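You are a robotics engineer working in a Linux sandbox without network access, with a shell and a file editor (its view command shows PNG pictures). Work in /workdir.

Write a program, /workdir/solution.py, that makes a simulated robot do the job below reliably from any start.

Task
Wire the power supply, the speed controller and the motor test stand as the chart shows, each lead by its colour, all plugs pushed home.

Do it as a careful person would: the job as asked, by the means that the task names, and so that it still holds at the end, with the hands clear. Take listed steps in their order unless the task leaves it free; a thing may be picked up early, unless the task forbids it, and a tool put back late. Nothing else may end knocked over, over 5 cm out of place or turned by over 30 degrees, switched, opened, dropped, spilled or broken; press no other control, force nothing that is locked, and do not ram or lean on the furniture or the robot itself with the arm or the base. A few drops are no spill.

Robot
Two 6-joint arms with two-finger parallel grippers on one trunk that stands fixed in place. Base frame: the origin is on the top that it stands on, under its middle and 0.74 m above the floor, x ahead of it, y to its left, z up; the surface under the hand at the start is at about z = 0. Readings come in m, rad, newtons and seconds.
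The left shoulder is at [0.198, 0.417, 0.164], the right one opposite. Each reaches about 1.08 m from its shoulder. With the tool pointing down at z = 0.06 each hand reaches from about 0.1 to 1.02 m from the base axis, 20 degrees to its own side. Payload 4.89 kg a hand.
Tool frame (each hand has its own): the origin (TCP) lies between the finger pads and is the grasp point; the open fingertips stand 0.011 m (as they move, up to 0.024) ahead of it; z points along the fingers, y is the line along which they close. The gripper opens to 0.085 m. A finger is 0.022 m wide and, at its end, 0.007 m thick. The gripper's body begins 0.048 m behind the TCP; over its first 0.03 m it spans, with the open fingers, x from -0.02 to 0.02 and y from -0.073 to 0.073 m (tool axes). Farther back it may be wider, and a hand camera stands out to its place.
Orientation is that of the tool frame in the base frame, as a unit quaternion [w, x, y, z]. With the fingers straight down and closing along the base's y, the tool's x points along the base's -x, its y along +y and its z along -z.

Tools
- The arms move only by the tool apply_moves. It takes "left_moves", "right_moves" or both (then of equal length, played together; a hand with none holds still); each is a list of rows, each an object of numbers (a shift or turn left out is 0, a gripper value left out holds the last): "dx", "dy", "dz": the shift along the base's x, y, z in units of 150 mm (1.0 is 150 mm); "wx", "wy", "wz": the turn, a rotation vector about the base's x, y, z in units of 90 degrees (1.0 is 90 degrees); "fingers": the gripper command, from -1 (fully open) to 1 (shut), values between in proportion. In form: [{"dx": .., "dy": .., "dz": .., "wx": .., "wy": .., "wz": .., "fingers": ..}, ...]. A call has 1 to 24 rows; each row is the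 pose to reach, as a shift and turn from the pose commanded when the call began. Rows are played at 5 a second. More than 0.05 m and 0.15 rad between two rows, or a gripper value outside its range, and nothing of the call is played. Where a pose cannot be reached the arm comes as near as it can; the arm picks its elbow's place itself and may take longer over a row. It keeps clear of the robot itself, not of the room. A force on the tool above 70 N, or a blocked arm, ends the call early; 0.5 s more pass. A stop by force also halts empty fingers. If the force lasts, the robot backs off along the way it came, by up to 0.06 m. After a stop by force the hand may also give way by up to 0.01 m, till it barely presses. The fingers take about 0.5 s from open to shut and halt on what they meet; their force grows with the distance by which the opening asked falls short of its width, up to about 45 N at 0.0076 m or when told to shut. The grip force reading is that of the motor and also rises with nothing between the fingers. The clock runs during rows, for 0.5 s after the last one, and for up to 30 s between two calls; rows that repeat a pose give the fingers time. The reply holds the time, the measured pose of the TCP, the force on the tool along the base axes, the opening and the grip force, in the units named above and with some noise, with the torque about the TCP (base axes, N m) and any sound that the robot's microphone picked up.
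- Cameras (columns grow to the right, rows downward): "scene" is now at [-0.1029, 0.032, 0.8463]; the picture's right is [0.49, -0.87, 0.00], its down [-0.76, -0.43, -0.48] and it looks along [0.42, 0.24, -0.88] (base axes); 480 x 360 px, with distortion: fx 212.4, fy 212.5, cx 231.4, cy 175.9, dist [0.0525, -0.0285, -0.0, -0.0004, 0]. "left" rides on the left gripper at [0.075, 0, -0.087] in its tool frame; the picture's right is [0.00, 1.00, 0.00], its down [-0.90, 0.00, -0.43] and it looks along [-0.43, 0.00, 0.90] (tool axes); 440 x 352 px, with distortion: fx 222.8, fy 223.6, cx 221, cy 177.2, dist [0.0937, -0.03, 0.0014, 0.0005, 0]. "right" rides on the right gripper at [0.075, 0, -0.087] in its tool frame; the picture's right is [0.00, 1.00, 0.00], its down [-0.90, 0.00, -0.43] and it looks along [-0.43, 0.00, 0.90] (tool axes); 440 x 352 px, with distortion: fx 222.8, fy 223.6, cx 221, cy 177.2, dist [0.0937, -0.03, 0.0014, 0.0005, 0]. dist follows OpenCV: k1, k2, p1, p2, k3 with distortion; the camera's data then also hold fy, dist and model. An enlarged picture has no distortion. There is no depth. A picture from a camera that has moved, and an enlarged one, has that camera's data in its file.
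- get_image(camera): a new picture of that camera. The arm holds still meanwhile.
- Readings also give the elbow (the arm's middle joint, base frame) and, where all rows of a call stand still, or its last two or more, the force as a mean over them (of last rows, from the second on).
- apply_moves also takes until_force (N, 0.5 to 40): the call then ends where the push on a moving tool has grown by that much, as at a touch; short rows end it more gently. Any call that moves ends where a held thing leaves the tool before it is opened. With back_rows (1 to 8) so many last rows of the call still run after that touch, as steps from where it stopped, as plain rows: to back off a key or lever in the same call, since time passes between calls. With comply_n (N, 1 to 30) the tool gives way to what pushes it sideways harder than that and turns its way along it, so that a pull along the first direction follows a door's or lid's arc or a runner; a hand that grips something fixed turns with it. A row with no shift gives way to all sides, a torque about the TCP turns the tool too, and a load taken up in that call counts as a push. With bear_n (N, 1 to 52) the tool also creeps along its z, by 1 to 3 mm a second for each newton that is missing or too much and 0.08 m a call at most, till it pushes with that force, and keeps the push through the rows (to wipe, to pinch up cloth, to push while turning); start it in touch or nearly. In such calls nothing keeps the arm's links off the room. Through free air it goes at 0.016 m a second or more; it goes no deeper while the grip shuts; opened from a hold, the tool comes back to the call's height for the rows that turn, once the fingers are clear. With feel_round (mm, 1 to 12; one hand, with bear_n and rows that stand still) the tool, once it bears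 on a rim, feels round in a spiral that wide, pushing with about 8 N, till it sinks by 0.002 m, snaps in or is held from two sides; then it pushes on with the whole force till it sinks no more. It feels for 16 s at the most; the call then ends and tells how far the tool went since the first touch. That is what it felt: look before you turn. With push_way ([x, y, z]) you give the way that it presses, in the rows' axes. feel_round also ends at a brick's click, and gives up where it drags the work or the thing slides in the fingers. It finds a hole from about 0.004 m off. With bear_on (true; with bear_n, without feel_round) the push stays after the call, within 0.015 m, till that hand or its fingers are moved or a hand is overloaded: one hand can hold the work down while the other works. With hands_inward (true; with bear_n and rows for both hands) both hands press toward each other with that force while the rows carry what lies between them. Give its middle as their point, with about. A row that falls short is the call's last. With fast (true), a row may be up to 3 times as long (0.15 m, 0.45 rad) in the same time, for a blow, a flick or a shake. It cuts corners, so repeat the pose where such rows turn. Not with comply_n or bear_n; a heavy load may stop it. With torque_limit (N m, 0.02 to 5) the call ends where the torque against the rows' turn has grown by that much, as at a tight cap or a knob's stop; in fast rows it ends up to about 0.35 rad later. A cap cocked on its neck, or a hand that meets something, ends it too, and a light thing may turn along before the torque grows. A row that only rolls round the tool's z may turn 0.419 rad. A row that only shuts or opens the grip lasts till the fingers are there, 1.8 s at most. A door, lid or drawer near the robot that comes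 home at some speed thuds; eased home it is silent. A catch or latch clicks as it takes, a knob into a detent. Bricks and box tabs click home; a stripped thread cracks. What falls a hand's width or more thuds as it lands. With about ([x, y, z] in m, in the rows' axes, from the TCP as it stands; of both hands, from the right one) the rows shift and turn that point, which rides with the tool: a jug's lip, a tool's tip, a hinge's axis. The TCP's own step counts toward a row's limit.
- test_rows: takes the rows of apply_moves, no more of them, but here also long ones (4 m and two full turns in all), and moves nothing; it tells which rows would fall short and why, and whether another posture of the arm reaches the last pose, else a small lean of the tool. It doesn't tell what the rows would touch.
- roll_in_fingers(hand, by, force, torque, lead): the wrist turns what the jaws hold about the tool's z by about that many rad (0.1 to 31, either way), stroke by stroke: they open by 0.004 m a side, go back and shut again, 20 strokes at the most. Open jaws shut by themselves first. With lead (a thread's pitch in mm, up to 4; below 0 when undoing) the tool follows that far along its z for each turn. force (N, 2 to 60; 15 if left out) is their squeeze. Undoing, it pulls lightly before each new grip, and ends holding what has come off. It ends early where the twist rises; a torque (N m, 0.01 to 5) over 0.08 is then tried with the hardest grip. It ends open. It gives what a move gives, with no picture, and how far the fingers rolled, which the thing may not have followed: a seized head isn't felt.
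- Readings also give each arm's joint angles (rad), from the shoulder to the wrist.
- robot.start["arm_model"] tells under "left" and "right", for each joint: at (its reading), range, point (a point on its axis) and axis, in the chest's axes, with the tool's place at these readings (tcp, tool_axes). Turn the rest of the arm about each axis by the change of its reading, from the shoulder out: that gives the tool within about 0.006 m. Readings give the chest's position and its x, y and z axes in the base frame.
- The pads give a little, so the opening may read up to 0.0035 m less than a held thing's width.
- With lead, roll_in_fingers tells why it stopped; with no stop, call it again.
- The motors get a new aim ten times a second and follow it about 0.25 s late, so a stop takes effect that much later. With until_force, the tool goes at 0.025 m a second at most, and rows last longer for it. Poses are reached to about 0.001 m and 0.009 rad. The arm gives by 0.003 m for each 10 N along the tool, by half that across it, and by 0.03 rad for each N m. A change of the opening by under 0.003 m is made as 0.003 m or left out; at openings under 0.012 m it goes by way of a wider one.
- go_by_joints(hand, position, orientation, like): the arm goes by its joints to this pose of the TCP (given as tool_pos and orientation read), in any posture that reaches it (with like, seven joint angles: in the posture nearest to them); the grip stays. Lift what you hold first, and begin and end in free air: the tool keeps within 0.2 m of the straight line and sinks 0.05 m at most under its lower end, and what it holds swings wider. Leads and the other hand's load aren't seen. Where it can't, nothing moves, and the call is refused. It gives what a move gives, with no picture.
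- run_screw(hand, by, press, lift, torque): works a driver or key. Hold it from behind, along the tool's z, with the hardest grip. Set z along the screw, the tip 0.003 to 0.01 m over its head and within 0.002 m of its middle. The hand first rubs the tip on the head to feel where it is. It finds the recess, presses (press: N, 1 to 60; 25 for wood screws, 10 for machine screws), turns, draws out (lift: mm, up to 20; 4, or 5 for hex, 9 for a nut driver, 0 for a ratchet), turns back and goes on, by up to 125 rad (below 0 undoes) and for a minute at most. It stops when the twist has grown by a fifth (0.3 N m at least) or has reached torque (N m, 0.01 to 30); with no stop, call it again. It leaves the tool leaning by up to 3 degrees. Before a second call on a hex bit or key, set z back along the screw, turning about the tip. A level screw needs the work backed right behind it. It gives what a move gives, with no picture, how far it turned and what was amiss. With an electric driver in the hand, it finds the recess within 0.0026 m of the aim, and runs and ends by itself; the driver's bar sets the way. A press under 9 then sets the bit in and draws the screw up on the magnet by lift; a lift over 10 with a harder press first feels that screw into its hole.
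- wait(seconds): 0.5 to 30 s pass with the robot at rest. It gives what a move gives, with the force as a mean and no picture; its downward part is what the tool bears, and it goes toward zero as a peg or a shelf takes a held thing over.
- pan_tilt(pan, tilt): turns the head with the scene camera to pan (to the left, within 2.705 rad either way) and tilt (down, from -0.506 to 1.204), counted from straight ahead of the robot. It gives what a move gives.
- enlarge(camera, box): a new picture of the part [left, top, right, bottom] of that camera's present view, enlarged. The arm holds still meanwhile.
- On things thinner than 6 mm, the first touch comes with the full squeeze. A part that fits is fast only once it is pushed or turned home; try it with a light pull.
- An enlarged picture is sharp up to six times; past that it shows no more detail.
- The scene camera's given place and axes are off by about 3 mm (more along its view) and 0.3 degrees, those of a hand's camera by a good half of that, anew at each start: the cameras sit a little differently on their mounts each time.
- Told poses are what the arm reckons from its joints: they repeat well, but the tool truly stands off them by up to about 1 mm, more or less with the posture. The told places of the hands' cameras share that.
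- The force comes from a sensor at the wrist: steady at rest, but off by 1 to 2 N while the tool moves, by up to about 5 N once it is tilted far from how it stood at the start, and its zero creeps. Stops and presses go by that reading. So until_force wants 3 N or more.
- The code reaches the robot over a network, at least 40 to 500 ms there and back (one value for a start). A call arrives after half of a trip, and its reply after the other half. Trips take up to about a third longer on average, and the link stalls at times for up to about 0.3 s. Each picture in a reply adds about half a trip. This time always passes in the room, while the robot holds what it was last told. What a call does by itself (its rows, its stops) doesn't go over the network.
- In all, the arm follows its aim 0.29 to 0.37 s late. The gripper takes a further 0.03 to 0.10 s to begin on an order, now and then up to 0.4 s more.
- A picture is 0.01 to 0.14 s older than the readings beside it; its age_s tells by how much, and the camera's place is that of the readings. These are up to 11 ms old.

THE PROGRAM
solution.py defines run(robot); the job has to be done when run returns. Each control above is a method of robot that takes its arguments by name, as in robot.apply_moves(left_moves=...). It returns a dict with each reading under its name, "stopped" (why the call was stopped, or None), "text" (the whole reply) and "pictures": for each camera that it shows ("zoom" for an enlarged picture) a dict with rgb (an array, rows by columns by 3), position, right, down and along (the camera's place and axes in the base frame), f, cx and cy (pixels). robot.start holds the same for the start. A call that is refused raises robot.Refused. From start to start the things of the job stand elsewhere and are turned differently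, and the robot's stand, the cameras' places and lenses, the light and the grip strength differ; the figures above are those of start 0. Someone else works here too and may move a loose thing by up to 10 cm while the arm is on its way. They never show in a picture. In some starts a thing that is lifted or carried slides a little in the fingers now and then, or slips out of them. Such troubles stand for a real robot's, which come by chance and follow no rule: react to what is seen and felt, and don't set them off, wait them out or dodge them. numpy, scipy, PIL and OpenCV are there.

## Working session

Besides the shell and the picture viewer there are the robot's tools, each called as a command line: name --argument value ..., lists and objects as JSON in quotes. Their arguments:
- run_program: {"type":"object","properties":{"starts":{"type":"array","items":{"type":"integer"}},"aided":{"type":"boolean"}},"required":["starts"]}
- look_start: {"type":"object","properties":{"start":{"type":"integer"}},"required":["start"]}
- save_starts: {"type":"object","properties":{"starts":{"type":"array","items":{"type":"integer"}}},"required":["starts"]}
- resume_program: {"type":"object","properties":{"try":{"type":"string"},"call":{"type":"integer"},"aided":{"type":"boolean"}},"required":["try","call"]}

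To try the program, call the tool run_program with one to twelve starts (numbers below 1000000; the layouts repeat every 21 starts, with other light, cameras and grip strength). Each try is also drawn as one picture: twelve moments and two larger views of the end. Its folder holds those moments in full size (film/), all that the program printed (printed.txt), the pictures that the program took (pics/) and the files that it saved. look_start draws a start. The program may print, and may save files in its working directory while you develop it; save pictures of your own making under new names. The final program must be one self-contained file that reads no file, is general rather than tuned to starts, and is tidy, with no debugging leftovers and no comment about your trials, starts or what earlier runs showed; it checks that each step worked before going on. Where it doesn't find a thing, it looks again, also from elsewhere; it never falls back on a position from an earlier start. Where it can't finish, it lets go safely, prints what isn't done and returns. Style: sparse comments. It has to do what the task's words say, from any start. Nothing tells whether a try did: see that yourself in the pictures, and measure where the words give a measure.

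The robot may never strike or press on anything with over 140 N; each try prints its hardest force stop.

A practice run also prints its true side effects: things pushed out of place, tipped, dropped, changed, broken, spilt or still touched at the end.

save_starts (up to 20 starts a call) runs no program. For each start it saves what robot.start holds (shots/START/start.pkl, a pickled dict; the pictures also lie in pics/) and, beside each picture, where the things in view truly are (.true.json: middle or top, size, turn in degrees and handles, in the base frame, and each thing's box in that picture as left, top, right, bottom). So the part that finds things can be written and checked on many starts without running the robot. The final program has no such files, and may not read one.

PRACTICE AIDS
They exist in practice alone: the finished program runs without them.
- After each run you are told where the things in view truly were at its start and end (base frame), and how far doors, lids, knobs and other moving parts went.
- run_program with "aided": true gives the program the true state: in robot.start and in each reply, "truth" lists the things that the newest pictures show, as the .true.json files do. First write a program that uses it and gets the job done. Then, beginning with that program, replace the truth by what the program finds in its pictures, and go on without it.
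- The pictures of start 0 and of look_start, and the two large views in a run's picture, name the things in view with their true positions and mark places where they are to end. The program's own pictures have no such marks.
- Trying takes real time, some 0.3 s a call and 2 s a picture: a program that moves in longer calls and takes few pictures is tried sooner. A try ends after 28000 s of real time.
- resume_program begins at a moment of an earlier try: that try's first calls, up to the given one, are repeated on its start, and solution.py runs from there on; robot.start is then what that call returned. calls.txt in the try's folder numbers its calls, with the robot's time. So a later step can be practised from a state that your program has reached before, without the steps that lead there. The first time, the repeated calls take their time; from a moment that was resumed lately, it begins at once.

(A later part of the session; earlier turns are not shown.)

```bash
cd /workdir/dev && python3 build.py hook.py && wc -l parts/*.py ../solution.py && cat parts/a_head.py parts/b_view.py
```

```text
1351 lines
    75 parts/a_head.py
   280 parts/b_view.py
   246 parts/c_arm.py
   669 parts/d_job.py
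  1350 ../solution.py
  2620 total
"""Wires the power supply, the speed controller and the motor stand as the chart shows.

A pose is (x, y, z, bearing, pitch) of the left hand: pitch 0 has the fingers straight down, and a
positive pitch swings them toward the bearing. A lying plug is taken at +45 degrees, its pin along
the bearing, so that the pin points straight down at -45 degrees.
"""
from collections import namedtuple
from itertools import chain, islice, product

import cv2
import numpy as np
from scipy.optimize import linear_sum_assignment
from scipy.spatial.transform import Rotation

rad = np.radians
UP = np.array([0., 0., 1.])

SOCKETS = ('supply +', 'supply -', 'controller +', 'controller -', 'A', 'B', 'C', 'U', 'V', 'W')
UNITS = ((0, 1), (2, 3, 4, 5, 6), (7, 8, 9))
# The bench set's build, from the middle of the controller's line of sockets.
SOCKET_AT = np.array([[0, y, .06 if y > .2 else .035]
                      for y in (.29, .24, .1, .055, -.01, -.055, -.1, -.23, -.275, -.32)])
HOUSINGS = ((0, (-.025, .2, 0), (.045, .33, .06)),
            (1, (-.025, -.125, 0), (.045, .125, .035)),
            (2, (-.025, -.35, 0), (.045, -.2, .035)),
            (2, (.024, -.366, 0), (.062, -.355, .1)),
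            (2, (.024, -.412, .06), (.062, -.36, .1)),
            (2, (.02, -.42, 0), (.066, -.355, .008)))
CHART_WIDTH, CHART_LENGTH, CHART_LEAN = .42, .303, rad(30)
CHART_DOTS = np.array([(u, .186) for u in (.174, .145, .064, .038, 0, -.026, -.0525, -.1275, -.1535, -.18)])
# Log colour against white paper: lightness, red over green, green over blue.
INKS = {'black': (-1.5, 0, 0), 'red': (-.9, 1.2, 0), 'blue': (-.8, -.6, -.6),
        'white': (0, 0, 0), 'yellow': (-.5, .2, 1.3)}

PIN, BARREL, RELIEF, RADIUS, CORD = .016, .026, .01, .006, .3

Plug = namedtuple('Plug', 'colour front bearing score')


def toward(angle):
    angle = np.asarray(angle, float)
    return np.stack([np.cos(angle), np.sin(angle), 0 * angle], -1)


def wrap(angle):
    return (angle + np.pi) % (2 * np.pi) - np.pi


def ramp(value, zero, one):
    return np.clip((value - zero) / (one - zero), 0, 1)


def grid(*axes):
    return np.stack(np.meshgrid(*axes, indexing='ij'), -1)


def place(frames, points):
    """Points (..., 3) given in upright frames (x, y, turn), for every frame."""
    frames = np.asarray(frames, float)
    x, y, turn = (frames[..., k].reshape(frames.shape[:-1] + (1,) * (points.ndim - 1)) for k in range(3))
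    c, s = np.cos(turn), np.sin(turn)
    return np.stack([x + c * points[..., 0] - s * points[..., 1],
                     y + s * points[..., 0] + c * points[..., 1], points[..., 2] + 0 * x], -1)


def within(frame, points):
    """Base-frame points as seen from an upright frame."""
    return place((0, 0, -frame[2]), points - [frame[0], frame[1], 0])


def on_chart(spots):
    spots = np.asarray(spots, float)
    return np.stack([spots[..., 1] * np.sin(CHART_LEAN), spots[..., 0], spots[..., 1] * np.cos(CHART_LEAN)], -1)


# ---------------------------------------------------------------- seeing

class View:
    """A hand camera's picture in log colour, with what the fingers cover marked as hidden."""

    def __init__(self, picture, opening=.085):
        self.eye = np.array(picture['position'], float)
        self.axes = np.array([picture[k] for k in ('right', 'down', 'along')], float)
        self.focal = np.array([picture['f'], picture.get('fy') or picture['f']])
        self.centre = np.array([picture['cx'], picture['cy']])
        self.lens = picture['dist'][:2] if picture.get('dist') is not None else (0, 0)
        red, green, blue = np.log(np.asarray(picture['rgb'], np.float32) + 4).transpose(2, 0, 1)
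        self.colour = np.dstack([(red + green + blue) / 3, red - green, green - blue])
        down, across = ((grid(*map(np.arange, red.shape)) - self.centre[::-1]) / self.focal[::-1]).transpose(2, 0, 1)
        between = (np.abs(across) < 4 * opening - .05) & (down < .55)
        self.seen = np.float32((down < .12) | between)

    def pixel(self, points):
        local = (points - self.eye) @ self.axes.T
        flat = local[..., :2] / np.maximum(local[..., 2:], 1e-3)
        r2 = np.minimum((flat ** 2).sum(-1, keepdims=True), 2)
        return flat * (1 + self.lens[0] * r2 + self.lens[1] * r2 ** 2) * self.focal + self.centre

    def sample(self, image, points):
        return lookup(image, self.pixel(points))

    def hide(self, corners):
        pixels = np.clip(self.pixel(np.asarray(corners)), -1e4, 1e4)
        cv2.fillConvexPoly(self.seen, cv2.convexHull(np.int32(pixels.round())), 0)


def lookup(image, pixels):
    """Interpolated image values at (column, row) positions; 0 outside."""
    flat = np.float32(pixels).reshape(-1, 2)
    padded = np.resize(flat, (len(flat) // 1024 + 1, 1024, 2))
    values = cv2.remap(np.float32(image), padded, None, cv2.INTER_LINEAR)
    return values.reshape((-1,) + image.shape[2:])[:len(flat)].reshape(pixels.shape[:-1] + image.shape[2:])


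def best_frame(score, start, spans, steps, rounds=3):
    """Coarse-to-fine search for the frame with the highest score."""
    spans, steps = np.array(spans, float), np.array(steps, float)
    for _ in range(rounds):
        frames = start + grid(*[np.arange(-(s // d), s // d + 1) * d for s, d in zip(spans + 1e-9, steps)])
        frames = frames.reshape(-1, len(spans))
        scores = np.concatenate([score(part) for part in np.array_split(frames, len(frames) // 2000 + 1)])
        start, spans, steps = frames[scores.argmax()], np.minimum(spans, steps * 4 / 3), steps / 3
    return start, scores.max()


def find_mount(view, tool, axes):
    """How far the camera sits from where the view puts it, in the tool frame, by the open pads' outline."""
    edges = (((.011, .0435, .011), (.011, .0485, .011), (0, 0, 1)),
             ((.011, .0495, .009), (.011, .0495, .001), (0, 1, 0)),
             ((.009, .0425, .011), (-.009, .0425, .011), (0, -1, 0)),
             ((-.011, .0425, .008), (-.011, .0425, -.022), (0, -1, 0)))
    outline = np.concatenate([np.linspace([*a, *n], [*b, *n], 8) * [1, s, 1, 1, s, 1]
                              for a, b, n in edges for s in (-1, 1)])
    light = cv2.GaussianBlur(np.exp(view.colour[..., 0]), (0, 0), .6)

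    def score(offsets):
        inside, outside = (view.sample(light, tool + (outline[:, :3] + s * outline[:, 3:] - offsets[:, None]) @ axes.T)
                           for s in (-.0005, .0005))
        return np.sqrt(np.maximum(outside - inside, 0)).mean(1)

    return best_frame(score, np.zeros(3), (.007,) * 3, (.001,) * 3)[0] - .0004


def find_blocks(view, blocks, lift, start, spans):
    """Fits a green and an orange rectangle (a0, a1, b0, b1) that `lift` sets into space."""
    shade = view.colour - np.median(view.colour[view.seen > 0], 0)
    masks = [cv2.blur(m * view.seen, (3, 3)) for m in (
        ramp(shade[..., 1], -.08, -.2) * ramp(shade[..., 2], -.35, -.2),
        ramp(shade[..., 1], .15, .35) * ramp(shade[..., 2], -.1, 0))]
    shapes = []
    for a0, a1, b0, b1 in blocks:
        def frame(out):
            spots = grid(np.linspace(a0 - out, a1 + out, 7), np.linspace(b0 - out, b1 + out, 7))
            return lift(np.concatenate([spots[0], spots[-1], spots[1:-1, 0], spots[1:-1, -1]]))
        shapes.append((np.concatenate([frame(-.002), frame(-.01)]), np.concatenate([frame(.002), frame(.01)])))

    def score(frames):
        return sum(view.sample(mask, place(frames, inner)).mean(-1) - .7 * view.sample(mask, place(frames, outer)).mean(-1)
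                   for mask, (inner, outer) in zip(masks, shapes)) / 2

    return best_frame(score, np.array(start), spans, (.012, .012, .08))


def find_row(view, y):
    frame, score = find_blocks(view, ((-.025, .045, -.125, .125), (-.025, .045, -.35, -.2)),
                               lambda s: np.c_[s, np.full(len(s), .035)], (.24, y, 0), (.1, .4, .16))
    return frame if score > .35 else None


def find_chart(view):
    frame, score = find_blocks(view, ((-.0665, .078, .174, .2525), (-.197, -.111, .174, .2525)),
                               on_chart, (.49, view.eye[1], 0), (.14, .3, .4))
    return frame if score > .3 else None


def read_chart(view, chart):
    """The two sockets of each colour, from the terminal dots; None unless all ten are clear."""
    patch = grid([-.002, 0, .002], [-.002, 0, .002]).reshape(-1, 2)
    dots = place(chart, on_chart(CHART_DOTS[:, None] + patch))
    paper = place(chart, on_chart(grid(np.linspace(-.15, .15, 30), [.095, .165]).reshape(-1, 2)))
    if view.sample(view.seen, dots).min() < 1:
        return None
    shades = np.median(view.sample(view.colour, dots), 1) - np.median(view.sample(view.colour, paper), 0)
    misfit = np.linalg.norm((shades[:, None] - list(INKS.values())) * [.6, 1, 1], axis=-1)
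    inks = linear_sum_assignment(np.repeat(misfit, 2, 1))[1] // 2
    if (inks != misfit.argmin(1)).any():
        return None
    return {colour: tuple(np.flatnonzero(inks == k)) for k, colour in enumerate(INKS)}


def find_rings(view, sockets):
    """Shifts a unit's sockets onto the round edges of their rings; None if they don't show."""
    rays = toward(np.linspace(0, 2 * np.pi, 24, endpoint=False))
    image = cv2.GaussianBlur(view.colour * np.float32([1, 1.5, 1.5]), (0, 0), .6)

    def score(shifts):
        middles = (sockets + np.pad(shifts, ((0, 0), (0, 1)))[:, None])[:, :, None]
        step = view.sample(image, middles + .0072 * rays) - view.sample(image, middles + .0088 * rays)
        strength = np.linalg.norm(step.mean(2), axis=-1)
        evenness = strength / (np.linalg.norm(step, axis=-1).mean(2) + .03)
        return (np.sqrt(strength) * evenness).mean(1)

    if view.sample(view.seen, sockets[:, None] + .022 * rays).min() < 1:
        return None
    shift, best = best_frame(score, np.zeros(2), (.014, .014), (.001, .001))
    return sockets + [*shift, 0] if best > .17 else None


def find_ring(view, socket, across):
    """A socket's middle from a low view, which tells how high it is and how far across."""
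    rays = toward(np.linspace(0, 2 * np.pi, 32, endpoint=False))
    image = cv2.GaussianBlur(view.colour, (0, 0), .8)

    def score(shifts):
        middles = (socket + shifts @ [across, UP])[:, None]
        total = 0
        for inner, outer, weight in ((.0074, .0086, .6), (.0017, .0027, .4)):
            step = view.sample(image, middles + inner * rays) - view.sample(image, middles + outer * rays)
            total += weight * np.sqrt(np.minimum(np.linalg.norm(step, axis=-1), .5)).mean(1)
        return total

    shift, best = best_frame(score, np.zeros(2), (.008, .007), (.0004, .0002), 2)
    return socket + shift @ [across, UP], best


def find_held(view, tip, axes):
    """The tip and tilt of a held plug, fitted to its outline from where it should be.

    The rows of `axes` run along the pin, across it and toward the camera's side.
    """
    both = (-1, 1)
    outline = np.array([(0, s, .0008, 1, 0, 0) for s in np.linspace(-.0005, .0005, 4)]
                       + [(-a, s * (.0009 + .42 * a), 0, .4, s * .92, 0) for a in np.linspace(.0004, .0023, 5) for s in both]
                       + [(-a, s * .002, 0, 0, s, 0) for a in np.linspace(.004, .012, 5) for s in both]
                       + [(-PIN, s * .0056 * np.sin(a), .0056 * np.cos(a), 1, 0, 0)
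                          for a in np.linspace(.1, 1, 5) for s in both])
    image = cv2.GaussianBlur(view.colour, (0, 0), 1)

    def posed(frames, points):
        tilt = Rotation.from_rotvec(np.pad(frames[:, 2:], ((0, 0), (1, 0)))).as_matrix()
        tilted = (points + [PIN, 0, 0]) @ tilt.transpose(0, 2, 1) - [PIN, 0, 0]
        return tip + (tilted + np.pad(frames[:, None, :2], ((0, 0), (0, 0), (0, 1)))) @ axes

    def score(frames):
        inside, outside = (view.sample(image, posed(frames, outline[:, :3] + s * .0003 * outline[:, 3:])) for s in both)
        return np.sqrt(np.minimum(np.linalg.norm(inside - outside, axis=-1), .8)).mean(1)

    frame, best = best_frame(score, np.zeros(4), (.012, .004, .4, .12), (.0004, .0004, .08, .06))
    return posed(frame[None], np.zeros((1, 3)))[0, 0], frame, best


def plug_stands(view, socket):
    """Whether a barrel stands over a socket, by its contrast with the housing on both sides."""
    across = toward(np.arctan2(*(view.eye - socket)[1::-1]) + np.pi / 2)
    spots = socket + grid(np.linspace(.018, .026, 5), [-.0085, -.0045, .0045, .0085]) @ [UP, across]
    shades = view.sample(view.colour, spots)
    return np.median(np.linalg.norm(shades[:, 1:3] - shades[:, ::3], axis=-1).mean(1)) > .12


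def lead_masks(shade):
    """How far each pixel has each lead's colour, from its log colour against the beige bench."""
    light, warm, sunny = np.moveaxis(shade, -1, 0)
    blue = ramp(sunny, -.3, -.55) * ramp(warm, -.15, -.3)
    plain = ramp(warm, .2, .1) * (1 - cv2.dilate(blue, np.ones((5, 5))))
    return {'red': ramp(warm, .3, .6) * ramp(sunny, .7, .4),
            'yellow': ramp(sunny, .4, .8) * ramp(warm, .7, .45),
            'blue': blue,
            'black': plain * ramp(sunny + warm / 2 + .08 * light, -.02, -.11) * ramp(light, -.35, -.6),
            'white': plain * ramp(sunny + warm / 2, -.03, -.11) * ramp(light, -.4, -.15)}


class Bench:
    """A view spread out flat at the height of a lying plug, and the leads that it shows."""

    def __init__(self, view, low, high, cell):
        self.low, self.cell = np.array(low[:2], float), cell
        self.points = grid(np.arange(low[0], high[0], cell), np.arange(low[1], high[1], cell), [RADIUS])[:, :, 0]
        self.eye = view.eye
        self.seen = np.float32(view.sample(view.seen, self.points) > .99)
        colour = view.sample(view.colour, self.points)
        usual = np.median(colour[self.seen > 0], 0) if self.seen.any() else np.zeros(3)
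        shade = np.float32(colour - usual) * self.seen[..., None]
        small = cv2.resize(shade, None, fx=cell / .003, fy=cell / .003, interpolation=cv2.INTER_AREA)
        ground = cv2.medianBlur(np.uint8(np.clip(small * 128 + 128, 0, 255)), 21) / np.float32(128) - 1
        shade -= cv2.resize(ground, shade.shape[1::-1]) * self.seen[..., None]
        self.shade = cv2.GaussianBlur(shade, (0, 0), .8)
        self.masks = lead_masks(self.shade)

    def at(self, image, points):
        return lookup(image, ((points[..., :2] - self.low) / self.cell)[..., ::-1])

    def cord(self, colour):
        """Points, 2 mm apart, that lie on the lead of this colour."""
        every = round(.002 / self.cell)
        return self.points[::every, ::every][self.masks[colour][::every, ::every] > .6]

    def plugs(self, colour):
        mask = self.masks[colour]
        brass = ramp(self.shade[..., 2], .12, .32) * ramp(self.shade[..., 1], .5, .35)

        near = cv2.dilate(mask, np.ones((int(.011 / self.cell),) * 2))
        body = np.linspace(-BARREL + .001, -.001, 9)
        pin = strip(np.linspace(.002, PIN - .004, 5), [-.0008, .0008])
        parts = ((mask, strip(body, [-.0048, -.003, 0, .003, .0048]), 1),
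                 (mask, strip(body, [-.009, -.0072, .0072, .009]), -.6),
                 (mask, strip([.001, .003, .006], [-.005, -.0035, .0035, .005]), -.5),
                 (mask, strip(-BARREL - np.array([.002, .005, .008]), [-.0025, .0025]), .25),
                 (near, strip([-BARREL - .022, -BARREL - .028], [0]), .15),
                 (near, strip([PIN + .009, PIN + .013], [0]), -.3),
                 (brass, pin, .4))

        def score(frames):
            return sum(weight * self.at(image, place(frames, spots)).mean(-1) for image, spots, weight in parts)

        size = int(.009 / self.cell) | 1
        thick = cv2.blur(mask, (size, size))
        turns = np.arange(0, 2 * np.pi, rad(10))
        found = []
        for _ in range(8):
            spot = np.unravel_index(thick.argmax(), thick.shape)
            if thick[spot] < .55:
                break
            middle = self.points[spot]
            thick[np.linalg.norm(self.points - middle, axis=-1) < .015] = 0
            starts = np.concatenate([np.c_[(middle + d * toward(turns) + s * toward(turns + np.pi / 2))[:, :2], turns]
                                     for d in np.arange(.002, .03, .003) for s in (-.002, 0, .002)])
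            scores = score(starts)
            facing = np.cos(starts[:, 2] - starts[scores.argmax(), 2]) > 0
            for way in (facing, ~facing):
                frame, fit = best_frame(score, starts[way][scores[way].argmax()],
                                        (.003, .003, .12), (.001, .001, .04), 2)
                whole = self.at(self.seen, place(frame, strip([-BARREL - .005, .006], [0]))).min() > .9
                if whole and fit > 1.05 and self.at(brass, place(frame, pin)).mean() > .3:
                    front, ahead = np.r_[frame[:2], RADIUS], toward(frame[2])
                    overhang = .004 * ((front - self.eye) @ ahead) / self.eye[2]
                    found.append(Plug(colour, front - overhang * ahead, frame[2], fit))
        return distinct(found)


def strip(along, across):
    return grid(along, across, [RADIUS]).reshape(-1, 3)


def middle_of(plug):
    return plug.front - BARREL / 2 * toward(plug.bearing)


def distinct(plugs):
    kept = []
    for plug in sorted(plugs, key=lambda p: -p.score):
        if all(np.linalg.norm(middle_of(plug) - middle_of(other)) > .028 for other in kept):
            kept.append(plug)
    return kept
```

```bash
cd /workdir/dev && cat parts/c_arm.py; cat hook.py; cat build.py
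```

```text
# ---------------------------------------------------------------- moving

OPEN = .085
CAMERA = np.array([.075, 0, -.087])
CAMERA_AXES = np.array([[0, 1, 0], [-.902, 0, -.432], [-.432, 0, .902]])
FINGER_END, PAD_CORNER = np.array([0, 0, .0235]), np.array([-.011, 0, .0235])


class Setback(Exception):
    """A step didn't work; the job goes on from a new look."""


def tool_axes(poses):
    ahead, pitch = toward(poses[..., 3]), poses[..., 4, None]
    x, z = np.cos(pitch) * ahead + np.sin(pitch) * UP, np.sin(pitch) * ahead - np.cos(pitch) * UP
    return np.stack([x, np.cross(z, x), z], -1)


def pose_with(tool_point, at, bearing, pitch):
    """The pose that brings a point of the tool to a place."""
    pose = np.array([0, 0, 0, bearing, pitch], float)
    pose[:3] = at - tool_axes(pose) @ tool_point
    return pose


def shifted(pose, by):
    return pose + [*by, 0, 0]


def steps(poses, length=.02, turn=.1):
    """The straight path through the poses, cut into short steps."""
    path = []
    for a, b in zip(poses, poses[1:]):
        count = int(np.ceil(max(np.linalg.norm((b - a)[:3]) / length, np.linalg.norm((b - a)[3:]) / turn, 1e-6)))
        path.extend(np.linspace(a, b, count + 1)[1:])


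def hand_balls(opening):
    """Balls (x, y, z, radius) in the tool frame that enclose the hand and its camera."""
    half = opening / 2
    outline = np.array([(.011, half + .007, .0235), (.011, half + .013, -.005),
                        (.0175, half + .0315, -.0265), (.02, .061 + .15 * opening, -.063)])
    edge = np.concatenate([np.linspace(a, b, 5, endpoint=False) for a, b in zip(outline, outline[1:])] + [outline[-1:]])
    fingers = np.concatenate([edge * [sx, sy, 1] for sx, sy in product((-1, -.4, .3, 1), (-1, 0, 1))
                              if sy or abs(sx) == 1])
    body = [(0, y, -.08, .025) for y in (-.04, .04)] + [(0, 0, z, .043) for z in np.arange(-.095, -.31, -.035)]
    return np.concatenate([np.pad(fingers, ((0, 0), (0, 1))), body, [(.083, 0, -.103, .03), (.05, 0, -.125, .025)]])


def box_gap(points, low, high):
    beyond = np.maximum(low - points, points - high)
    return np.linalg.norm(np.maximum(beyond, 0), axis=-1) + np.minimum(beyond.max(-1), 0)


class Room:
    """What the left arm can reach, and what stands in its way."""

    def __init__(self, base):
        self.base = base
        self.row = self.chart = None
        self.boxes = []
        self.fixtures = [((.74, -2, -1), (2, 2, 2)), ((-.3, -.08, 0), (.09, .08, 1)),
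                         ((-.1, -.55, 0), (.17, -.2, 1.1)), ((-.1, -.5, .66), (.36, -.21, 1.1))]

    def posture(self, poses):
        """Heading of the arm, roll of the wrist, whether the joints allow it, and balls for the links."""
        axes = tool_axes(poses)
        x, z = axes[..., 0], axes[..., 2]
        wrist = poses[:, :3] - .242 * z - self.base
        radius = np.hypot(wrist[:, 0], wrist[:, 1])
        heading = np.arctan2(wrist[:, 1], wrist[:, 0]) + np.arcsin(np.minimum(.134 / radius, 1))
        ahead, side = toward(heading), toward(heading - np.pi / 2)
        lean = np.arctan2(-(z * ahead).sum(1), -z[:, 2])[:, None]
        link = np.cos(lean) * ahead - np.sin(lean) * UP
        end = wrist - .134 * side - .1 * link
        span = np.linalg.norm(end, axis=1)
        lift = (np.arctan2(end[:, 2], (end * ahead).sum(1))
                + np.arccos(np.clip((.425 ** 2 - .392 ** 2 + span ** 2) / (.85 * span), -1, 1)))[:, None]
        elbow = .425 * (np.cos(lift) * ahead + np.sin(lift) * UP)
        roll = np.arctan2((x * np.cross(z, link)).sum(1), -(x * link).sum(1))
        possible = (radius > .2) & (span > .16) & (span < .8) & (np.abs(roll) < 3.03)
        lower = [elbow + k * (end - elbow) for k in (.2, .4, .6, .8)]
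        lower += [end + k * side for k in (-.02, .04, .1, .16)] + [wrist - .05 * link, wrist + .03 * link]
        upper = [k * elbow + .138 * side for k in (0, .15, .3, .5)] + [0 * side, 0 * side - .1 * UP]
        return heading, roll, possible, np.stack(lower, 1) + self.base, np.stack(upper, 1) + self.base

    def unwound(self, pose):
        """The same pose, its bearing counted the way the wrist has to turn to get there."""
        heading = self.posture(pose[None])[0][0]
        return np.r_[pose[:3], heading + (pose[3] - heading) % (2 * np.pi), pose[4]]

    def clearance(self, path, opening):
        """The smallest gap along a path; negative where it can't be followed."""
        _, roll, possible, lower, upper = self.posture(path)
        if not possible.all() or np.abs(np.diff(roll)).max(initial=0) > 1:
            return -1.
        balls = hand_balls(opening)
        hand = path[:, None, :3] + balls[:, :3] @ tool_axes(path).transpose(0, 2, 1)
        points = np.concatenate([hand, lower], 1)
        radii = np.r_[balls[:, 3], np.full(lower.shape[1], .05)]
        gaps = [box_gap(points, *box) for box in self.fixtures]
        gaps.append(np.where(radii > 0, points[..., 2], 1))
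        if self.row is not None:
            local = within(self.row, points)
            gaps += [box_gap(local, *box) for box in self.boxes]
        if self.chart is not None:
            local = within(self.chart, points)
            face = local[..., 2] * np.sin(CHART_LEAN) - local[..., 0] * np.cos(CHART_LEAN)
            gaps.append(np.maximum(face, box_gap(local, (0, -CHART_WIDTH / 2, -1), (.2, CHART_WIDTH / 2, .266))) - .004)
        few = (balls[:, 3] > 0) | (np.arange(len(balls)) % 7 == 0)
        own = np.linalg.norm(hand[:, few, None] - upper[:, None], axis=-1) - balls[few, 3, None] - .085
        return min((np.min(gaps, 0) - radii).min(), own.min())

    def routes(self, start, goal, height):
        """Ways from start to goal by the lane in front of the units, the plainest first."""
        lane = self.row[0] if self.row is not None else .225
        for unwind, rise, upright, out in product((0, 1), (0, .06, .14), (0, .5, 1), (.14, .2, .1)):
            up, down = (np.array([np.clip(p[0], lane + out, lane + out + .06), p[1],
                                  max(p[2], height + rise), p[3], p[4] * (1 - upright)]) for p in (start, goal))
            yield [up, np.r_[(up + down)[:3] / 2, np.pi, 0], down, goal] if unwind else [up, down, goal]

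    def first_clear(self, start, ways, opening, allowed=None):
        """The first of these lists of poses that the arm can follow from start."""
        for way in ways:
            poses = [self.unwound(p) for p in (start, *way)]
            ends = [self.clearance(p[None], opening) for p in (poses[0], poses[-1])]
            path = steps(poses)
            if ends[1] > 0 and (allowed is None or allowed(path)):
                if self.clearance(path, opening) > min(.015, min(ends) / 2, min(ends)) - .002:
                    return poses[1:]
        return None


class Hand:
    """The left hand."""

    def __init__(self, robot, room):
        self.robot, self.room = robot, room
        self.reply = robot.start
        self.opening = OPEN
        self.heard = {'snap': 0, 'pop': 0}
        self.whole = robot.start['pictures']['left']
        self.camera = self.axes.T @ np.subtract(self.whole['position'], self.reply['left_tool_pos'])
        self.backdrops = []

    def call(self, name, **arguments):
        self.reply = {**self.reply, **getattr(self.robot, name)(**arguments)}
        for sound in self.heard:
            self.heard[sound] += sound in self.reply['text'].partition('heard')[2]
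        return self.reply

    @property
    def axes(self):
        w, x, y, z = self.reply['left_orientation']
        return Rotation.from_quat([x, y, z, w]).as_matrix()

    @property
    def pose(self):
        a = self.axes
        return self.room.unwound(np.array([*self.reply['left_tool_pos'], np.arctan2(a[0, 1], -a[1, 1]),
                                           np.arctan2(a[2, 0], -a[2, 2])]))

    @property
    def width(self):
        return self.reply['left_gripper_width']

    @property
    def force(self):
        return np.array(self.reply['left_wrist_force'])

    def where(self, tool_point):
        return self.reply['left_tool_pos'] + self.axes @ tool_point

    def play(self, shifts, turns=(0, 0, 0), openings=None, **options):
        table = np.empty((len(shifts), 7))
        table[:, :3], table[:, 3:6] = np.divide(shifts, .15), np.divide(turns, np.pi / 2)
        table[:, 6] = 1 - 2 * (self.opening if openings is None else openings) / OPEN
        rows = [dict(zip(('dx', 'dy', 'dz', 'wx', 'wy', 'wz', 'fingers'), row)) for row in table.tolist()]
        self.call('apply_moves', left_moves=rows, **options)
        self.opening = self.opening if openings is None else openings[-1]

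    def follow(self, poses, step=.04, opening=None, rest=1, **options):
        """Goes through the poses; False if the arm was stopped or fell short."""
        if opening is not None:
            self.opening = opening
        path = steps([self.pose, *map(self.room.unwound, poses)], step, min(.135, step * 5))
        for part in np.array_split(path, len(path) // (24 - rest) + 1):
            part = np.concatenate([part, np.repeat(part[-1:], rest, 0)])
            turns = Rotation.from_matrix(tool_axes(part) @ self.axes.T).as_rotvec()
            self.play(part[:, :3] - self.reply['left_tool_pos'], turns, **options)
            if self.reply['stopped'] or np.linalg.norm(self.pose[:3] - part[-1, :3]) > .022:
                return False
        return True

    def go(self, poses, **options):
        if not self.follow(poses, **options):
            raise Setback('the arm was held up: %s' % (self.reply['stopped'] or 'it fell short'))

    def go_any(self, ways, allowed=None, **options):
        poses = self.room.first_clear(self.pose, ways, max(self.opening, self.width, options.get('opening', 0)), allowed)
        if poses is None:
            raise Setback('no clear way for the arm')
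        self.go(poses, **options)

    def travel(self, goal, height=.2, **options):
        self.go_any(chain([[goal]], self.room.routes(self.pose, goal, height)), **options)

    def open(self, opening):
        self.opening = opening
        self.play(np.zeros((2, 3)))

    def close(self, thickness):
        """Shuts the fingers, slowly over the last millimetres."""
        self.play(np.zeros((5, 3)), openings=np.maximum(thickness + np.array([.004, .0005, -.0025, -.007, -1]), 0))

    @property
    def holds(self):
        return self.opening == 0 and self.width > .002

    def press(self, force, rows, **options):
        self.play(np.zeros((rows, 3)), bear_n=float(force), push_way=[0, 0, -1], **options)

    def seen(self, picture):
        return View({**picture, 'position': self.where(self.camera)}, self.width)

    def view(self):
        self.whole = self.call('get_image', camera='left')['pictures']['left']
        self.backdrops.append(self.whole['rgb'])
        return self.seen(self.whole)

    def calibrate(self):
        """Finds the camera's true place on the hand from the open fingers in the pictures so far."""
        self.view()
        blend = self.seen({**self.whole, 'rgb': np.mean(self.backdrops, 0)})
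        self.camera = self.camera + find_mount(blend, self.pose[:3], self.axes)

    def zoom(self, point, factor):
        """An enlarged view round a point."""
        local = CAMERA_AXES @ self.axes.T @ (point - self.where(self.camera))
        size = np.array(self.whole['rgb'].shape[1::-1])
        half = size / factor / 2
        middle = local[:2] / local[2] * self.whole['f'] + [self.whole['cx'], self.whole['cy']]
        middle = np.clip(middle, half, size - half)
        box = [int(round(v)) for v in (*(middle - half), *(middle + half))]
        return self.seen(self.call('enlarge', camera='left', box=box)['pictures']['zoom'])

# ======== dev hooks
import time, sys, pickle, traceback
np.set_printoptions(precision=4, suppress=True, linewidth=200)
LOG = open('log.txt', 'w')
def log(*a):
    print(*a, file=LOG, flush=True)
def brief(r):
    h = JOB.hand; p = h.pose
    extra = [l for l in r['text'].split('\n') if not l.startswith(('left_', 'right_', 'chest', 'clock', 'head', 'left joints', 'right joints', 'truth'))]
    return 't%.1f p%s %.0f/%.0f j6 %.2f F%s T%s w%.4f g%.0f %s %s' % (r['clock'], p[:3], np.degrees(p[3]), np.degrees(p[4]), r['left_joint angles'][6], np.round(r['left_wrist_force'], 1), np.round(r['left_wrist_torque'], 2), r['left_gripper_width'], r['left_grasp_force'], r['stopped'] or '', ' '.join(extra)[:200])
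NC = [0]
_call = Hand.call
def call(self, name, **kw):
    t = time.time(); r = _call(self, name, **kw); NC[0] += 1
    f = sys._getframe(1); names = []
    while f and len(names) < 2:
        if isinstance(f.f_locals.get('self'), Job) or f.f_code.co_name == 'run': names.append(f.f_code.co_name)
        f = f.f_back
    log('%3d %s %s %.0fs' % (NC[0], '<'.join(names), name if name != 'apply_moves' else 'mv%d' % len(kw.get('left_moves', [])), time.time() - t), brief(r) if name not in ('get_image', 'enlarge') else '')
    return r
Hand.call = call
_init = Job.__init__
def init(self, robot):
    global JOB
    st = robot.start
    if 'arm_model' not in st: st['arm_model'] = {'left': {'point': [[.06, .42, 0]]}}
    if 'left' not in (st.get('pictures') or {}): st['pictures'] = {'left': dict(rgb=np.zeros((352, 440, 3)), f=222.8, cx=221., cy=177., position=st['left_tool_pos'])}
    _init(self, robot); JOB = self
Job.__init__ = init
def scene(P=None, k=2.):
    pic = JOB.robot.start['pictures'].get('scene')
    if pic is None: pic = JOB.robot.get_image(camera='scene')['pictures']['scene']; NC[0] += 1
    if P is None: P = JOB.hand.pose[:3] * [1, 1, .5]
    q = np.array([pic[a] for a in ('right', 'down', 'along')]) @ (np.array(P) - pic['position'])
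    u = np.clip(pic['f'] * q[0] / q[2] + pic['cx'], 240 / k, 480 - 240 / k); v = np.clip(pic['f'] * q[1] / q[2] + pic['cy'], 180 / k, 360 - 180 / k)
    JOB.robot.enlarge(camera='scene', box=[int(u - 240 / k), int(v - 180 / k), int(u + 240 / k), int(v + 180 / k)]); NC[0] += 1
    log('%3d scene' % NC[0])
def save(tag=''):
    j = JOB
    log('STATE%s' % tag, NC[0], repr(dict(row=j.room.row.round(5).tolist(), chart=j.room.chart.round(4).tolist(), wiring={c: tuple(map(int, e)) for c, e in j.wiring.items()}, sockets=j.sockets.round(5).tolist(), seated={int(k): p.round(5).tolist() for k, p in j.seated.items()}, camera=j.hand.camera.round(5).tolist(), colour=j.colour, opening=float(j.hand.opening))))
def restore(j, d):
    j.room.row = np.array(d['row']); j.room.chart = np.array(d['chart']); j.wiring = d['wiring']; j.sockets = np.array(d['sockets']); j.seated = {k: np.array(p[:5]) for k, p in d['seated'].items()}; j.hand.camera = np.array(d['camera']); j.colour = d['colour']; j.hand.opening = d['opening']; j.update_room()
def watch(eye=(.5, -.22, .42), at=(.28, .4, .05)):
    r = JOB.hand.reply; q = r['right_orientation']; R0 = Rotation.from_quat([*q[1:], q[0]]).as_matrix(); d = np.subtract(at, eye)
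    pose = pose_with(CAMERA, np.array(eye), np.arctan2(d[1], d[0]), np.arctan2(np.hypot(*d[:2]), -d[2]) + rad(12))
    turn = Rotation.from_matrix(tool_axes(pose) @ R0.T).as_rotvec() / (np.pi / 2); sh = (pose[:3] - r['right_tool_pos']) / .15
    JOB.hand.call('apply_moves', right_moves=[dict(zip(('dx', 'dy', 'dz', 'wx', 'wy', 'wz'), map(float, np.r_[sh, turn] * k / 20))) for k in range(1, 21)])
def side(P=None, k=2.5):
    r = JOB.hand.reply; q = r['right_orientation']; R0 = Rotation.from_quat([*q[1:], q[0]]).as_matrix()
    if P is None: P = JOB.hand.pose[:3] * [1, 1, .6]
    l = CAMERA_AXES @ (R0.T @ (np.array(P) - r['right_tool_pos']) - CAMERA)
    u = np.clip(222.8 * l[0] / l[2] + 221, 220 / k, 440 - 220 / k); v = np.clip(222.8 * l[1] / l[2] + 177, 176 / k, 352 - 176 / k)
    r = JOB.robot.enlarge(camera='right', box=[int(u - 220 / k), int(v - 176 / k), int(u + 220 / k), int(v + 176 / k)]); NC[0] += 1
    log('%3d side' % NC[0]); return r
def report(j, colour, grasp):
    for c, P in j.plugs.items():
        for p in P: log('     ', c, p.front[:2], round(np.degrees(p.bearing)), round(p.score, 2), [round(float(g.cost), 2) for g in [j.grasp(p, j.other_leads(c))] if g])
    log('CHOSE', colour, grasp and (round(float(grasp.cost), 2), grasp.plug.front[:2], round(np.degrees(grasp.pose[3] - grasp.plug.bearing) % 360)))
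def truth(cam='left'):
    r = JOB.robot.get_image(camera=cam); NC[0] += 1; T = r.get('truth') or []
    if isinstance(T, dict): T = T.get('things', T.get(cam, []))
    log('%3d truth' % NC[0], [(t.get('centre'), t.get('yaw'), t.get('tilt')) for t in T if JOB.colour + ' banana' in str(t)])
def feasible(pose):
    h = JOB.hand; path = steps([h.pose, pose], .1, .5)
    turns = Rotation.from_matrix(tool_axes(path) @ h.axes.T).as_rotvec() / (np.pi / 2); sh = (path[:, :3] - h.pose[:3]) / .15
    NC[0] += 1
    return JOB.robot.test_rows(left_moves=[dict(zip(('dx', 'dy', 'dz', 'wx', 'wy', 'wz'), map(float, [*a, *b]))) for a, b in zip(sh, turns)])['text']
def leads(j):
    j.look_from(j.sockets[1:3].mean(0) + [.1, 0, .33], 25, .3)
    r = j.hand.call('get_image', camera='left'); T = r.get('truth') or []
    if isinstance(T, dict): T = T.get('things', T.get('left', []))
    for t in T:
        if 'lead' in str(t.get('name')) or 'plug' in str(t.get('name')): log('LEAD', t['name'], t['centre'], t.get('corners') if 'lead' in t['name'] else '')
_withdraw = Job.withdraw
def withdraw(self):
    _withdraw(self)
    if self.sockets is not None and self.robot.start.get('truth'):
        leads(self)
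Job.withdraw = withdraw
import sys,glob,pickle
src=''.join(open(f).read() for f in sorted(glob.glob('/workdir/dev/parts/*.py')))
for f in sys.argv[1:]:src+=open('/workdir/dev/'+f).read()
compile(src,'s','exec');open('/workdir/solution.py','w').write(src.rstrip()+'\n');print(len(src.split('\n')),'lines')
```

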